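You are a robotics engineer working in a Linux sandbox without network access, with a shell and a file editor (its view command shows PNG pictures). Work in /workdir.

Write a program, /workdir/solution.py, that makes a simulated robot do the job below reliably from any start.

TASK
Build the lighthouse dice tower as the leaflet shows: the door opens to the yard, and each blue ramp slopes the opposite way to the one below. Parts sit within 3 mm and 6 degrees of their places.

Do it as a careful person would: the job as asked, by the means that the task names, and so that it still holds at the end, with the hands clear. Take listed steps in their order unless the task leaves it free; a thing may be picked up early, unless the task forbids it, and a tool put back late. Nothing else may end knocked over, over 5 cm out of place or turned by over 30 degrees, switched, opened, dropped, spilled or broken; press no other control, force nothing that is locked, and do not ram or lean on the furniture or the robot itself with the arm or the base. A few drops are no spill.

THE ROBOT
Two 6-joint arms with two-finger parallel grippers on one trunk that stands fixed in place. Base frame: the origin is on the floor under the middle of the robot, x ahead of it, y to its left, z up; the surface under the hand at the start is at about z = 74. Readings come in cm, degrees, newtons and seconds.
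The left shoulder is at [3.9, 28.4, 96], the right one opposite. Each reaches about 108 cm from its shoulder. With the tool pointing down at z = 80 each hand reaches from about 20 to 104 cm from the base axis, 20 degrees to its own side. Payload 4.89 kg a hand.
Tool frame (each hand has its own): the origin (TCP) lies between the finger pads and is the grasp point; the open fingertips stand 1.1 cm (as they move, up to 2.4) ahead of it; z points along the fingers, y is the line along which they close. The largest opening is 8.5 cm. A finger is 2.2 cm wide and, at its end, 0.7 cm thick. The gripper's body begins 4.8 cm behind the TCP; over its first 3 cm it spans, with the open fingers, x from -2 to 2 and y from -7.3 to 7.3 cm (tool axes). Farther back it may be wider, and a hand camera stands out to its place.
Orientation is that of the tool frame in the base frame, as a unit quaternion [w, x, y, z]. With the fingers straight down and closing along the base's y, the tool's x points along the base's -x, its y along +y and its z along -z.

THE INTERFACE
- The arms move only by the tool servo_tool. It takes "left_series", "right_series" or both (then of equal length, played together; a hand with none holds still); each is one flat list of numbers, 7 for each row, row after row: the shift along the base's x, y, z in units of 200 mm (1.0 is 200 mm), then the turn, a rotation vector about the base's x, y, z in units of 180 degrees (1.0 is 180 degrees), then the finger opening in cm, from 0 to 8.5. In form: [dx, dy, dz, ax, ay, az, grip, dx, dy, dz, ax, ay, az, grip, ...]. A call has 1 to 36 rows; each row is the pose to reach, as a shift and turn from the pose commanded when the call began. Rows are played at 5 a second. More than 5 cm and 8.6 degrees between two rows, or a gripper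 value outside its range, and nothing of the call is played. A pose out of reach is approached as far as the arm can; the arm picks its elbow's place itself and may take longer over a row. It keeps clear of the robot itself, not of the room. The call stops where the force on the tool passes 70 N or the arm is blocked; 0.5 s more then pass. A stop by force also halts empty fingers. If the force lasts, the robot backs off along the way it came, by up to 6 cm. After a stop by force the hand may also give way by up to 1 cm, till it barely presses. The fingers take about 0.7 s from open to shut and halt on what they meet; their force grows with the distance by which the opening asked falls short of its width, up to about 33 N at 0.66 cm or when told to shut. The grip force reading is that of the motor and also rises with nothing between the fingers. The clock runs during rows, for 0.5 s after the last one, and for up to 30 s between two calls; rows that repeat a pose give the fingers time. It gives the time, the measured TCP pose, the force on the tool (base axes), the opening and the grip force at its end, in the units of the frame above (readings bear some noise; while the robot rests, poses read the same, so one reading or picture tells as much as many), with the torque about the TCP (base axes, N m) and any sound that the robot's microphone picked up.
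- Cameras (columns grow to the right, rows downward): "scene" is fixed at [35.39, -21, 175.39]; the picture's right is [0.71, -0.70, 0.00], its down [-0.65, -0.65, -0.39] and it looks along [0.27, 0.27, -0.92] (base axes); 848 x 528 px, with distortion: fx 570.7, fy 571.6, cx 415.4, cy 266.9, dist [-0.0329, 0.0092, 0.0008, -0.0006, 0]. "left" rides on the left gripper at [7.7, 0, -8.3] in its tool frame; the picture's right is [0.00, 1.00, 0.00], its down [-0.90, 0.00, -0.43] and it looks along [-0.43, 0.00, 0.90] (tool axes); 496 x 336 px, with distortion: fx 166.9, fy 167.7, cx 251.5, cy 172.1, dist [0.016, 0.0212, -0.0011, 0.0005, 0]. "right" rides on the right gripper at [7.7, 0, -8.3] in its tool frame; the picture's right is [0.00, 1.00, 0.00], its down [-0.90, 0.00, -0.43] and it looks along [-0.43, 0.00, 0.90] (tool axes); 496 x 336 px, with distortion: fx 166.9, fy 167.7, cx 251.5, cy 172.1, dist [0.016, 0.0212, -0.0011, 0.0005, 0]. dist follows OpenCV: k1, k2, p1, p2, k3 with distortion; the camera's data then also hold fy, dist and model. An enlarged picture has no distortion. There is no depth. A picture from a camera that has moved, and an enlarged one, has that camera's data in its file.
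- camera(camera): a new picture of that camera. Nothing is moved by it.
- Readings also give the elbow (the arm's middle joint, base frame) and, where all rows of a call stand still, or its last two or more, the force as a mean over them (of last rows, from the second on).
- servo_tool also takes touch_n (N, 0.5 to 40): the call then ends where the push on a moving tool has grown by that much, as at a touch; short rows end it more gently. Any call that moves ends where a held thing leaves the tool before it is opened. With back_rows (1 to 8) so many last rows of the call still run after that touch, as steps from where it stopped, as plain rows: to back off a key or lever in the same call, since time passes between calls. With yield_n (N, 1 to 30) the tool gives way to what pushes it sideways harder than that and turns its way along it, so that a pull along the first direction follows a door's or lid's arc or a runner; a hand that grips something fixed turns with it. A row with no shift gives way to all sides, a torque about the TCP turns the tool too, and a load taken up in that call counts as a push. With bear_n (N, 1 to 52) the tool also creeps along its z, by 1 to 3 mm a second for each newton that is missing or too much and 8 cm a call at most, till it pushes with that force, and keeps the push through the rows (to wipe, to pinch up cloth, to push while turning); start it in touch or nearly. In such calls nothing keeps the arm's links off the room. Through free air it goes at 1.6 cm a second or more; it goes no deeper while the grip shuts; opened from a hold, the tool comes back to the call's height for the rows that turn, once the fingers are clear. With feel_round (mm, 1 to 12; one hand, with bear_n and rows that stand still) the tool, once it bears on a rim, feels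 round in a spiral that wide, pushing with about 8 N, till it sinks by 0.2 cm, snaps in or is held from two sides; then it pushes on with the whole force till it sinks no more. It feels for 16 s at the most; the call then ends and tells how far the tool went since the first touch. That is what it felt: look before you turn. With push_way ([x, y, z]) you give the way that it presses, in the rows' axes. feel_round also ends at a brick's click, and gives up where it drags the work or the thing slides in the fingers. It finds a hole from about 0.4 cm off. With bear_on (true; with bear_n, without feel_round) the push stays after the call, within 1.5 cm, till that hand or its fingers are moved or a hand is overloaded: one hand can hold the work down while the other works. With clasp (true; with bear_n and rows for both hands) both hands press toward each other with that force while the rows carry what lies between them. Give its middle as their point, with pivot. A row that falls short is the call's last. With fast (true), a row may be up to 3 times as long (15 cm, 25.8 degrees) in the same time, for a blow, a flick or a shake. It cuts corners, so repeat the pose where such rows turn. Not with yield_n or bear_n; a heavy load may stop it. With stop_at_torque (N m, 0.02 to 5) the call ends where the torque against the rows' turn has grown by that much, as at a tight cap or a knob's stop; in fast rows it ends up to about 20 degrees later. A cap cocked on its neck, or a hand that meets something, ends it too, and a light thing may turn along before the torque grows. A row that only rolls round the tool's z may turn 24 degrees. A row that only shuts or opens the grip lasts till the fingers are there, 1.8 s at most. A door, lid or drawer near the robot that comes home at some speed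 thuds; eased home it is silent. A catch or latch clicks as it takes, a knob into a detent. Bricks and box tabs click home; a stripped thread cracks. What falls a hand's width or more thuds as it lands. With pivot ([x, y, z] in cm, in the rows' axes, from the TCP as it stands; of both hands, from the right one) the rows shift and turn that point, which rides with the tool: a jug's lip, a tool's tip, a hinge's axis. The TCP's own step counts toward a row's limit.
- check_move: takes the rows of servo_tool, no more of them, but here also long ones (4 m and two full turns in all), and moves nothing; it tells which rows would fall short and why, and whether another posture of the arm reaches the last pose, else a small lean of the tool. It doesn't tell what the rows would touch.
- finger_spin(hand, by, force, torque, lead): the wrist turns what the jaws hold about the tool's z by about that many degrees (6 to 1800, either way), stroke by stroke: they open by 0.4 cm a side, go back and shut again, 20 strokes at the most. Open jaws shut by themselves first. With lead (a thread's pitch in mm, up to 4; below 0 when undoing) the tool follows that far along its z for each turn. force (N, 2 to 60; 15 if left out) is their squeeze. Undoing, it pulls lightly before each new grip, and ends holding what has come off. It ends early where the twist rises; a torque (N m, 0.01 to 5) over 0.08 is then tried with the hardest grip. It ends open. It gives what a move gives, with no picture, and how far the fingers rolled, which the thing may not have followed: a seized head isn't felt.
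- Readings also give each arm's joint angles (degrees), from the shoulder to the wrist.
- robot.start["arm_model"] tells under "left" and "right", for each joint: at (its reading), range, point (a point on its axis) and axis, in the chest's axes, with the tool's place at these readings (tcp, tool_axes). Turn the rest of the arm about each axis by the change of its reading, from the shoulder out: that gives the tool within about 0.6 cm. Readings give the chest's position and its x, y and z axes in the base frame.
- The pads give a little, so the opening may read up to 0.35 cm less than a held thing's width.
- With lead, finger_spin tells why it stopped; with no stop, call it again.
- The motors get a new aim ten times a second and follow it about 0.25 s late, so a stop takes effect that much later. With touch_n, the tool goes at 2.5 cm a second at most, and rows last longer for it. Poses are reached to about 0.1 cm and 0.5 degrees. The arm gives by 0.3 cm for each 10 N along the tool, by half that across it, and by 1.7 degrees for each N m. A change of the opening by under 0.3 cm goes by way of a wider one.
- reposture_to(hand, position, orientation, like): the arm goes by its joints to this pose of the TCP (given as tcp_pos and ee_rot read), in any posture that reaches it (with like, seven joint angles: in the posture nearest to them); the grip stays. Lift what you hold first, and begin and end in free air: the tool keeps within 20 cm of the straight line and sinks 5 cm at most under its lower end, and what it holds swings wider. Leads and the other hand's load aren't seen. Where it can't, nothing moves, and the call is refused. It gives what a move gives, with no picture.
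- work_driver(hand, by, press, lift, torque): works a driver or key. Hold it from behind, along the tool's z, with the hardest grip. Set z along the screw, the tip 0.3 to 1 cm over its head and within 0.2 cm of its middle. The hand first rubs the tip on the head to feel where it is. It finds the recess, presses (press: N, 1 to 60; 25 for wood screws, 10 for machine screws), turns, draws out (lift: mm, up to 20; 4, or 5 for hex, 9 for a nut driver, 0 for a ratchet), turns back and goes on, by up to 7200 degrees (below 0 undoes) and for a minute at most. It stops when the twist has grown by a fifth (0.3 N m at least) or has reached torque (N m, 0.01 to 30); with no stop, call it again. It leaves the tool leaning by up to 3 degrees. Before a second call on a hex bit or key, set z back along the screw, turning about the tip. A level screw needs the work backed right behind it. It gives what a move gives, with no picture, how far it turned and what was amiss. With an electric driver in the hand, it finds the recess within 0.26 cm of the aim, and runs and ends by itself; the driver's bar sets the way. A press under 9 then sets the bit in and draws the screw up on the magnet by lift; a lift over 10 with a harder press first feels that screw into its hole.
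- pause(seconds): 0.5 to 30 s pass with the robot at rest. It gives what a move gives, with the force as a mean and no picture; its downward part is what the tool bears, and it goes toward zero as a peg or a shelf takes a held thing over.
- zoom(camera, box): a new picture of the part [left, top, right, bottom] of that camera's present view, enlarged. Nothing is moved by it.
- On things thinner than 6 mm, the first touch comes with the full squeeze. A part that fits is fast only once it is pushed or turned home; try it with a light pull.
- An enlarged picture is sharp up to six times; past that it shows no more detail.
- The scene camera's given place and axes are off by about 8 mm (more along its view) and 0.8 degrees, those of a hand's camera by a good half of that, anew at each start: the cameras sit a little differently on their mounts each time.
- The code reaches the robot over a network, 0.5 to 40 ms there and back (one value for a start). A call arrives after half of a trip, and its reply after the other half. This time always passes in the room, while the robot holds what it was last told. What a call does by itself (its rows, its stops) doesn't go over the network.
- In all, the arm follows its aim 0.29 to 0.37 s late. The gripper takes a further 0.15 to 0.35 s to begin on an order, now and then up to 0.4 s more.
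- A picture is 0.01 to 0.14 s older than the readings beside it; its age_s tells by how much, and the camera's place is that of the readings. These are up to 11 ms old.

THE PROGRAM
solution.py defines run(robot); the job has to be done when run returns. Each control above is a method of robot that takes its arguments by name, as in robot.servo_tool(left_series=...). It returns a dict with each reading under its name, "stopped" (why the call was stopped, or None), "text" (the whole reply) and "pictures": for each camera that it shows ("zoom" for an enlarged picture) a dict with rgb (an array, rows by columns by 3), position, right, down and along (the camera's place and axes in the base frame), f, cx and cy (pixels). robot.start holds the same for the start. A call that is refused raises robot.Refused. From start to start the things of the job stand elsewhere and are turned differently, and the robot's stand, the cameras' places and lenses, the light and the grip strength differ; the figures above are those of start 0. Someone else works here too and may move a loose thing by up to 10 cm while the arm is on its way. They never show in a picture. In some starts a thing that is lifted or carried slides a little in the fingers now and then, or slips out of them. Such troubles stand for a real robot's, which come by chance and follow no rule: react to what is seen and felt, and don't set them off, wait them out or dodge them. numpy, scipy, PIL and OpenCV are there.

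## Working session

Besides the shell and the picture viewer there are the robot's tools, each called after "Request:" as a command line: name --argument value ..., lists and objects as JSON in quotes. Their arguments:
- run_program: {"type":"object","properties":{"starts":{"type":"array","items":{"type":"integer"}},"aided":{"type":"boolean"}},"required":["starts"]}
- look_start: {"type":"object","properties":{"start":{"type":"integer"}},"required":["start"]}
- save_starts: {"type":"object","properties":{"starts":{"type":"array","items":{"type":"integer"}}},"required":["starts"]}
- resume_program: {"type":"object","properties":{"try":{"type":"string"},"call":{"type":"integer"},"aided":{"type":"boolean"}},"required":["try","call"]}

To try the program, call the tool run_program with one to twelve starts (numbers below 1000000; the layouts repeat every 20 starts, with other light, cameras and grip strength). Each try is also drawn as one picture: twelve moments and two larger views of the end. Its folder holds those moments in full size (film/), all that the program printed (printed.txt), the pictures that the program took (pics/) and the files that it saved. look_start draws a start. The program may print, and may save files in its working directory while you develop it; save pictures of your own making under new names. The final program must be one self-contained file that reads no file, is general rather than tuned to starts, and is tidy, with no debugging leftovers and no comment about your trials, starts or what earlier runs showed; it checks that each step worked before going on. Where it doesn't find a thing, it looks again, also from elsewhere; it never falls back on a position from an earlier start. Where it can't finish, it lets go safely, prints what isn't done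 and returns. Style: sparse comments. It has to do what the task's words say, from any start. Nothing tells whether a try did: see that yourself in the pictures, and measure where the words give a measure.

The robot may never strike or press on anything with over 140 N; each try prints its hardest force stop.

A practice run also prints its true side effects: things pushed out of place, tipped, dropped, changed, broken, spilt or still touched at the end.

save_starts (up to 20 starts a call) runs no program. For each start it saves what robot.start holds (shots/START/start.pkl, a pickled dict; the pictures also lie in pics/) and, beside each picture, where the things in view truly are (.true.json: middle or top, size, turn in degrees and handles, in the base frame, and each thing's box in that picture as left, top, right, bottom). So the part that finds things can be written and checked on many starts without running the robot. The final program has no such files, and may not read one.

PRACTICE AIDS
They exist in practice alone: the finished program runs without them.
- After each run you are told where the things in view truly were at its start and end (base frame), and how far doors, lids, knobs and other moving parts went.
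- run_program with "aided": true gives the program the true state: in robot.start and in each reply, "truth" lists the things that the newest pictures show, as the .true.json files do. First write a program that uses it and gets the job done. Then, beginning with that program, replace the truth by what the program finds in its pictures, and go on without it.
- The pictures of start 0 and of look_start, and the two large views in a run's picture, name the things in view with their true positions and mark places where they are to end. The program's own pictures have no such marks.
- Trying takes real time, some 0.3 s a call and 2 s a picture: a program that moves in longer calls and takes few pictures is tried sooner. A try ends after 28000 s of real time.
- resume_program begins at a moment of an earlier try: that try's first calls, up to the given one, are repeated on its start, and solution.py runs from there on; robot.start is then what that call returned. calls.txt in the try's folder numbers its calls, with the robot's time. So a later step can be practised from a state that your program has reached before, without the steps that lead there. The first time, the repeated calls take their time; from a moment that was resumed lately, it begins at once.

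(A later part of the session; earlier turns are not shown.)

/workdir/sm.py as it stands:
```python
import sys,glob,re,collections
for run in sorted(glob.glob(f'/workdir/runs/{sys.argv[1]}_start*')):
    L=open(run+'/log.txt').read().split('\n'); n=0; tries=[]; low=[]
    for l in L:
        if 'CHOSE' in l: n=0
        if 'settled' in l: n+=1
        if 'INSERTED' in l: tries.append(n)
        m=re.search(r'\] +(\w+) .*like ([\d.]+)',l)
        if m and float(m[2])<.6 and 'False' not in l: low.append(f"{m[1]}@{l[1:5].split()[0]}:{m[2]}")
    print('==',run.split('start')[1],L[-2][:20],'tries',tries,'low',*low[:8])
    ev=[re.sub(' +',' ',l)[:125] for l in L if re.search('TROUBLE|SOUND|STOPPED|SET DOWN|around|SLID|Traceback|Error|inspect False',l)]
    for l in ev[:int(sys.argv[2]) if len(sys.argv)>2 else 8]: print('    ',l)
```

Request:
run_program --starts '[104,106,107,108,109,110,111,112]' --aided true

```text
start 104: the program ran to its end; ended at 461 s after 260 calls; force stops 0; side effects: none; picture: runs/013_start104/film.png
truly, at the start (base frame, cm): green door storey middle [53.8, -13.9, 77.4], turned -109.0 degrees; ramp deck middle [73.1, 3.0, 75.6], turned 158.0 degrees; white storey middle [70.3, 19.8, 76.9], turned 177.0 degrees; ramp deck middle [60.8, -22.3, 76.5], turned 110.0 degrees; red storey middle [62.2, 27.3, 76.9], turned 104.0 degrees; ramp deck middle [75.9, -29.9, 76.4], turned -110.0 degrees; white storey middle [54.2, -30.2, 76.9], turned -3.0 degrees; black gallery middle [77.6, 36.1, 75.8], turned -80.0 degrees; yellow lamp room middle [72.0, -16.3, 77.5], turned -56.0 degrees; yellow t-shirt middle [70.6, -48.4, 77.6]; purple parts board middle [64.3, -24.0, 74.4], turned -90.0 degrees; blue wash tub middle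 [69.8, -48.8, 76.2], turned 90.0 degrees; blue parts board middle [64.3, 28.0, 74.4], turned -90.0 degrees; dice yard middle [61.8, 2.0, 75.9], turned -90.0 degrees; red t-shirt middle [69.0, 52.4, 77.6]; white wash tub middle [69.8, 52.8, 76.2], turned 90.0 degrees
truly, at the end (base frame, cm): green door storey middle [61.8, 7.5, 77.9], turned -90.0 degrees; ramp deck middle [61.7, 7.6, 81.5], turned 90.0 degrees; white storey middle [61.7, 7.6, 83.2], turned -180.0 degrees; ramp deck middle [61.7, 7.6, 86.3], turned -90.0 degrees; red storey middle [61.7, 7.6, 87.9], turned 90.0 degrees; ramp deck middle [61.7, 7.6, 91.1], turned 90.0 degrees; white storey middle [61.7, 7.6, 92.7], turned 0.0 degrees; black gallery middle [61.7, 7.6, 95.5], turned 0.0 degrees; yellow lamp room middle [61.7, 7.5, 97.6], turned -7.0 degrees; red t-shirt middle [69.0, 52.4, 77.6]; yellow t-shirt middle [70.6, -48.4, 77.6]; blue wash tub middle [69.8, -48.8, 76.2], turned 90.0 degrees; white wash tub middle [69.8, 52.8, 76.2], turned 90.0 degrees

start 106: the program ran to its end; ended at 512 s after 297 calls; force stops 0; side effects: none; picture: runs/013_start106/film.png
truly, at the start (base frame, cm): green door storey middle [59.3, -12.6, 77.4], turned 168.0 degrees; ramp deck middle [77.9, 34.1, 76.1], turned -22.0 degrees; white storey middle [51.4, 34.6, 76.5], turned 9.0 degrees; ramp deck middle [46.3, -10.3, 75.6], turned 27.0 degrees; red storey middle [61.5, 32.7, 76.9], turned 143.0 degrees; ramp deck middle [62.8, -29.7, 76.5], turned 131.0 degrees; white storey middle [44.3, -30.4, 76.0], turned 164.0 degrees; black gallery middle [73.4, 1.4, 75.3], turned -143.0 degrees; yellow lamp room middle [78.7, -33.2, 76.3], turned 93.0 degrees; blue parts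 board middle [64.3, 28.0, 74.4], turned -90.0 degrees; red t-shirt middle [69.0, 52.4, 77.6]; purple parts board middle [64.3, -24.0, 74.4], turned -90.0 degrees; white wash tub middle [69.8, 52.8, 76.2], turned 90.0 degrees; yellow t-shirt middle [70.6, -48.4, 77.6]; lighthouse leaflet middle [91.4, 1.9, 87.3], turned -92.0 degrees; blue wash tub middle [69.8, -48.8, 76.2], turned 90.0 degrees
truly, at the end (base frame, cm): green door storey middle [61.8, 7.5, 77.9], turned -90.0 degrees; ramp deck middle [61.8, 7.5, 86.3], turned -90.0 degrees; white storey middle [61.8, 7.5, 83.2], turned 0.0 degrees; ramp deck middle [61.8, 7.4, 81.5], turned 90.0 degrees; red storey middle [61.8, 7.5, 87.9], turned 180.0 degrees; ramp deck middle [61.8, 7.5, 91.1], turned 90.0 degrees; white storey middle [61.7, 7.5, 92.7], turned -180.0 degrees; black gallery middle [61.7, 7.5, 95.5], turned -180.0 degrees; yellow lamp room middle [61.7, 7.4, 97.6], turned 150.0 degrees; red t-shirt middle [69.0, 52.4, 77.6]; yellow t-shirt middle [70.5, -48.6, 77.6]; white wash tub middle [69.8, 52.8, 76.2], turned 90.0 degrees; blue wash tub middle [69.8, -49.0, 76.2], turned 90.0 degrees

start 107: the program ran to its end; ended at 593 s after 359 calls; force stops 0; side effects: none; picture: runs/013_start107/film.png
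truly, at the start (base frame, cm): green door storey middle [60.9, -6.4, 77.4], turned 178.0 degrees; ramp deck middle [44.7, 40.5, 75.6], turned 78.0 degrees; white storey middle [50.9, 11.8, 76.0], turned -171.0 degrees; ramp deck middle [55.5, -15.9, 76.1], turned -112.0 degrees; red storey middle [77.6, 15.1, 76.0], turned 171.0 degrees; ramp deck middle [78.1, -20.5, 76.5], turned -12.0 degrees; white storey middle [67.6, -17.3, 76.9], turned 158.0 degrees; black gallery middle [69.1, 39.3, 76.2], turned 141.0 degrees; yellow lamp room middle [76.4, -3.1, 77.5], turned -143.0 degrees; dice yard middle [66.8, 12.0, 75.9], turned -90.0 degrees; blue parts board middle [68.3, 37.0, 74.4], turned -91.0 degrees; lighthouse leaflet middle [94.7, 12.1, 87.3], turned -91.0 degrees; yellow t-shirt middle [75.6, -38.4, 77.6]; blue wash tub middle [74.8, -38.8, 76.2], turned 90.0 degrees; purple parts board middle [69.3, -14.0, 74.4], turned -90.0 degrees
truly, at the end (base frame, cm): green door storey middle [66.8, 17.5, 77.9], turned -90.0 degrees; ramp deck middle [66.8, 17.4, 81.5], turned 91.0 degrees; white storey middle [66.8, 17.4, 83.2], turned -179.0 degrees; ramp deck middle [66.8, 17.5, 86.3], turned -89.0 degrees; red storey middle [66.7, 17.5, 87.9], turned -89.0 degrees; ramp deck middle [66.7, 17.5, 91.1], turned 91.0 degrees; white storey middle [66.7, 17.6, 92.7], turned -179.0 degrees; black gallery middle [66.7, 17.6, 95.5], turned 91.0 degrees; yellow lamp room middle [66.7, 17.6, 97.6], turned -134.0 degrees

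start 108: the program ran to its end; ended at 493 s after 282 calls; force stops 0; side effects: none; picture: runs/013_start108/film.png
truly, at the start (base frame, cm): green door storey middle [66.0, -38.1, 77.4], turned 0.0 degrees; ramp deck middle [47.7, -16.1, 75.6], turned 162.0 degrees; white storey middle [64.5, 30.4, 76.9], turned 103.0 degrees; ramp deck middle [82.4, -29.6, 75.6], turned -87.0 degrees; red storey middle [53.5, 28.6, 76.9], turned 61.0 degrees; ramp deck middle [41.8, -33.1, 75.6], turned -4.0 degrees; white storey middle [67.8, -18.6, 76.9], turned 29.0 degrees; black gallery middle [73.8, 21.3, 76.2], turned 95.0 degrees; yellow lamp room middle [74.1, 3.8, 76.6], turned -75.0 degrees; purple parts board middle [64.3, -29.0, 74.4], turned -90.0 degrees; blue parts board middle [64.3, 23.0, 74.4], turned -90.0 degrees; dice yard middle [61.8, -3.0, 75.9], turned -90.0 degrees; red t-shirt middle [69.0, 47.4, 77.6]; white wash tub middle [69.8, 47.8, 76.2], turned 90.0 degrees; yellow t-shirt middle [70.6, -53.4, 77.6]
truly, at the end (base frame, cm): green door storey middle [61.8, 2.5, 77.9], turned -90.0 degrees; ramp deck middle [61.7, 2.5, 81.5], turned 90.0 degrees; white storey middle [61.8, 2.5, 92.7], turned -180.0 degrees; ramp deck middle [61.8, 2.5, 86.3], turned -90.0 degrees; red storey middle [61.7, 2.5, 87.9], turned 90.0 degrees; ramp deck middle [61.8, 2.5, 91.1], turned 90.0 degrees; white storey middle [61.7, 2.6, 83.2], turned 90.0 degrees; black gallery middle [61.8, 2.5, 95.5], turned 90.0 degrees; yellow lamp room middle [61.8, 2.5, 97.6], turned -59.0 degrees; red t-shirt middle [69.0, 47.4, 77.6]; yellow t-shirt middle [70.6, -53.4, 77.6]; blue wash tub middle [69.8, -53.8, 76.2], turned 90.0 degrees; white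 wash tub middle [69.8, 47.8, 76.2], turned 90.0 degrees

start 109: the program ran to its end; ended at 473 s after 277 calls; force stops 0; side effects: none; picture: runs/013_start109/film.png
truly, at the start (base frame, cm): green door storey middle [67.7, -2.4, 76.5], turned -66.0 degrees; ramp deck middle [68.6, 9.2, 75.6], turned -32.0 degrees; white storey middle [66.3, 20.0, 76.9], turned -169.0 degrees; ramp deck middle [43.7, -23.1, 75.6], turned 131.0 degrees; red storey middle [45.7, 24.4, 76.5], turned 128.0 degrees; ramp deck middle [67.9, -31.2, 76.5], turned 153.0 degrees; white storey middle [57.3, -16.0, 76.9], turned -132.0 degrees; black gallery middle [73.4, 29.6, 75.5], turned 137.0 degrees; yellow lamp room middle [68.0, -18.6, 77.5], turned -26.0 degrees; blue parts board middle [59.3, 28.0, 74.4], turned -90.0 degrees; purple parts board middle [59.3, -24.0, 74.4], turned -90.0 degrees; yellow t-shirt middle [65.6, -48.4, 77.6]; dice yard middle [56.8, 2.0, 75.9], turned -90.0 degrees; blue wash tub middle [64.8, -48.8, 76.2], turned 90.0 degrees; lighthouse leaflet middle [85.2, -1.4, 87.3], turned -93.0 degrees; red t-shirt middle [64.0, 52.4, 77.6]
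truly, at the end (base frame, cm): green door storey middle [56.8, 7.5, 77.9], turned -90.0 degrees; ramp deck middle [56.7, 7.5, 81.5], turned 90.0 degrees; white storey middle [56.7, 7.6, 83.2], turned -180.0 degrees; ramp deck middle [56.7, 7.6, 86.3], turned -90.0 degrees; red storey middle [56.7, 7.6, 87.9], turned 90.0 degrees; ramp deck middle [56.7, 7.6, 91.1], turned 90.0 degrees; white storey middle [56.7, 7.5, 92.7], turned -90.0 degrees; black gallery middle [56.7, 7.6, 95.5], turned 180.0 degrees; yellow lamp room middle [56.8, 7.5, 97.6], turned 5.0 degrees; red t-shirt middle [64.0, 52.4, 77.6]; yellow t-shirt middle [65.6, -48.4, 77.6]; blue wash tub middle [64.8, -48.8, 76.2], turned 90.0 degrees; white wash tub middle [64.8, 52.8, 76.2], turned 90.0 degrees; blue parts board middle [59.3, 28.0, 74.4], turned -90.0 degrees

start 110: the program ran to its end; ended at 466 s after 265 calls; force stops 0; side effects: none; picture: runs/013_start110/film.png
truly, at the start (base frame, cm): green door storey middle [51.0, -32.8, 77.0], turned -115.0 degrees; ramp deck middle [43.4, 26.4, 75.6], turned -14.0 degrees; white storey middle [58.4, 30.6, 76.9], turned -43.0 degrees; ramp deck middle [82.7, -28.4, 75.6], turned 65.0 degrees; red storey middle [59.7, 18.3, 76.9], turned 96.0 degrees; ramp deck middle [76.8, -2.3, 75.6], turned -2.0 degrees; white storey middle [60.7, -24.6, 76.9], turned -116.0 degrees; black gallery middle [72.9, 32.0, 76.2], turned 81.0 degrees; yellow lamp room middle [47.3, -11.5, 76.6], turned -93.0 degrees; purple parts board middle [64.3, -24.0, 74.4], turned -90.0 degrees; yellow t-shirt middle [70.6, -48.4, 77.6]; blue wash tub middle [69.8, -48.8, 76.2], turned 90.0 degrees; blue parts board middle [64.3, 28.0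, 74.4], turned -90.0 degrees; dice yard middle [61.8, 2.0, 75.9], turned -90.0 degrees; lighthouse leaflet middle [92.3, 0.2, 87.3], turned -89.0 degrees; red t-shirt middle [69.0, 52.4, 77.6]
truly, at the end (base frame, cm): green door storey middle [61.8, 7.4, 77.9], turned -90.0 degrees; ramp deck middle [61.9, 7.4, 86.3], turned -90.0 degrees; white storey middle [61.9, 7.4, 83.2], turned -90.0 degrees; ramp deck middle [61.9, 7.4, 91.1], turned 90.0 degrees; red storey middle [61.9, 7.4, 87.9], turned -180.0 degrees; ramp deck middle [61.8, 7.4, 81.5], turned 90.0 degrees; white storey middle [61.9, 7.4, 92.7], turned -90.0 degrees; black gallery middle [61.9, 7.4, 95.5], turned 90.0 degrees; yellow lamp room middle [61.9, 7.4, 97.6], turned -45.0 degrees; red t-shirt middle [69.0, 52.4, 77.6]; yellow t-shirt middle [70.6, -48.4, 77.6]; white wash tub middle [69.8, 52.8, 76.2], turned 90.0 degrees; blue wash tub middle [69.8, -48.8, 76.2], turned 90.0 degrees

start 111: the program ran to its end; ended at 489 s after 281 calls; force stops 0; side effects: none; picture: runs/013_start111/film.png
truly, at the start (base frame, cm): green door storey middle [66.0, -25.1, 77.4], turned -144.0 degrees; ramp deck middle [62.7, 26.9, 76.5], turned 114.0 degrees; white storey middle [79.9, 39.1, 76.7], turned -120.0 degrees; ramp deck middle [50.8, -11.8, 75.6], turned -49.0 degrees; red storey middle [78.3, 26.5, 76.9], turned 84.0 degrees; ramp deck middle [90.2, -22.3, 75.6], turned 112.0 degrees; white storey middle [55.4, -29.6, 76.4], turned -7.0 degrees; black gallery middle [77.8, 17.1, 75.8], turned -96.0 degrees; yellow lamp room middle [77.9, -2.5, 76.6], turned -16.0 degrees; purple parts board middle [69.3, -19.0, 74.4], turned -90.0 degrees; yellow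 t-shirt middle [75.6, -43.4, 77.6]; blue wash tub middle [74.8, -43.8, 76.2], turned 90.0 degrees; blue parts board middle [68.1, 31.8, 74.4], turned -89.0 degrees; dice yard middle [66.8, 7.0, 75.9], turned -90.0 degrees; lighthouse leaflet middle [95.0, 6.5, 87.3], turned -83.0 degrees
truly, at the end (base frame, cm): green door storey middle [66.8, 12.5, 77.9], turned -90.0 degrees; ramp deck middle [66.8, 12.5, 81.5], turned 90.0 degrees; white storey middle [66.7, 12.4, 83.2], turned -90.0 degrees; ramp deck middle [66.7, 12.5, 86.3], turned -90.0 degrees; red storey middle [66.7, 12.5, 87.9], turned 90.0 degrees; ramp deck middle [66.7, 12.5, 91.1], turned 90.0 degrees; white storey middle [66.7, 12.5, 92.7], turned 0.0 degrees; black gallery middle [66.7, 12.5, 95.5], turned 1.0 degrees; yellow lamp room middle [66.7, 12.5, 97.6], turned 16.0 degrees; red t-shirt middle [74.0, 57.4, 77.6]

start 112: the program ran to its end; ended at 458 s after 256 calls; force stops 0; side effects: none; picture: runs/013_start112/film.png
truly, at the start (base frame, cm): green door storey middle [74.1, -34.5, 77.0], turned 136.0 degrees; ramp deck middle [67.7, -6.6, 75.6], turned -17.0 degrees; white storey middle [56.4, 22.4, 76.9], turned -52.0 degrees; ramp deck middle [46.3, -2.3, 75.6], turned -95.0 degrees; red storey middle [33.5, 10.1, 76.0], turned 103.0 degrees; ramp deck middle [65.9, -38.4, 76.5], turned -91.0 degrees; white storey middle [33.9, -32.7, 76.0], turned 77.0 degrees; black gallery middle [69.1, 14.9, 76.2], turned 166.0 degrees; yellow lamp room middle [41.7, -12.3, 76.6], turned 178.0 degrees; blue parts board middle [59.3, 18.0, 74.4], turned -90.0 degrees; purple parts board middle [60.5, -33.3, 74.4], turned -91.0 degrees; yellow t-shirt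 middle [65.6, -58.4, 77.6]; blue wash tub middle [64.8, -58.8, 76.2], turned 90.0 degrees; red t-shirt middle [64.0, 42.4, 77.6]; white wash tub middle [64.8, 42.8, 76.2], turned 90.0 degrees; lighthouse leaflet middle [85.2, -5.8, 87.3], turned -93.0 degrees
truly, at the end (base frame, cm): green door storey middle [56.8, -2.5, 77.9], turned -90.0 degrees; ramp deck middle [56.7, -2.4, 86.3], turned -90.0 degrees; white storey middle [56.7, -2.4, 83.2], turned -90.0 degrees; ramp deck middle [56.7, -2.4, 81.5], turned 90.0 degrees; red storey middle [56.7, -2.4, 87.9], turned 90.0 degrees; ramp deck middle [56.7, -2.4, 91.1], turned 90.0 degrees; white storey middle [56.7, -2.4, 92.7], turned 180.0 degrees; black gallery middle [56.8, -2.4, 95.5], turned 180.0 degrees; yellow lamp room middle [56.8, -2.4, 97.6], turned -159.0 degrees; red t-shirt middle [64.0, 42.4, 77.6]; yellow t-shirt middle [65.6, -58.4, 77.6]; white wash tub middle [64.8, 42.8, 76.2], turned 90.0 degrees; blue wash tub middle [64.8, -58.8, 76.2], turned 90.0 degrees; purple parts board middle [60.5, -33.3, 74.4], turned -91.0 degrees
```

```bash
cd /workdir && ls && python3 sm.py 013 2>&1 | head -150
```

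```text
__pycache__
base.py
dev
lg.sh
mk.sh
mont.py
pics
runs
shots
sm.py
solution.py
src
start0
survey.py
== 104 [260  461.0    89] E tries [1, 1, 1, 1, 1, 1, 2, 1, 1] low inhand@99:0.58 inhand@198:0.58
== 106 [297  511.9    95] E tries [1, 3, 1, 1, 1, 1, 1, 1, 1] low
     [274 469.7 89] SET DOWN [46.02 -2.59 75.72] yaw -90.0 tilt 79.1
== 107 [359  592.8   103] E tries [1, 1, 1, 1, 6, 1, 3, 1, 1] low tower@57:0.58 tower@102:0.53 inhand@131:0.58 tower@154:0.54 tower@157:0.51 tower@207:0.58 tower@280:0.56 tower@304:0.58
     [ 58 121.4 43] inhand SLID [0.088, -0.033, 2.584] [-0.08 -0.06 -5.08] yaw -90.2 tilt 0.5 5.21 like 0.78 d=[-0.01 -0.07 -0.16]
     [128 235.6 66] inhand SLID [0.09, -0.063, 0.952] [-0.05 -0.06 -2.6 ] yaw -90.1 tilt 1.5 5.79 like 0.61 d=[-0.1 -0.07 -0.13] y
     [155 284.6 75] inhand SLID [0.005, -0.023, 2.166] [-0.01 -0.02 -4.17] yaw -90.0 tilt 0.1 5.18 like 0.79 d=[-0.04 -0.05 -0.13]
     [260 430.8 85] TROUBLE in sight_tower Trouble('the top of the tower is not where it was')
     [261 437.2 87] STOPPED stopped in row 19 (left hand): the held thing left the tool; the commanded pose is now the measured on
     [261 437.2 87] TROUBLE in play Trouble('the white storey slipped out')
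     [269 451.6 89] around [52.2 -8. 75.94] None
== 108 [282  493.1    88] E tries [1, 1, 2, 1, 1, 1, 1, 1, 1] low
     [128 238.9 55] STOPPED stopped in row 7 (right hand): the held thing left the tool; the commanded pose is now the measured on
     [128 238.9 55] TROUBLE in play Trouble('the ramp deck slipped out')
     [133 247.3 61] around [ 82.44 -29.49 75.93] None
== 109 [277  473.3    86] E tries [1, 1, 1, 1, 2, 1, 1, 1, 1] low inspect@253:0.50
== 110 [265  466.4    83] E tries [1, 1, 1, 1, 1, 1, 1, 1, 1] low
== 111 [281  488.8    82] E tries [2, 2, 1, 1, 1, 1, 1, 1, 1] low tower@198:0.58
== 112 [256  457.8    87] E tries [1, 1, 1, 1, 1, 1, 1, 1, 1] low inhand@198:0.58 inhand@201:0.59
```

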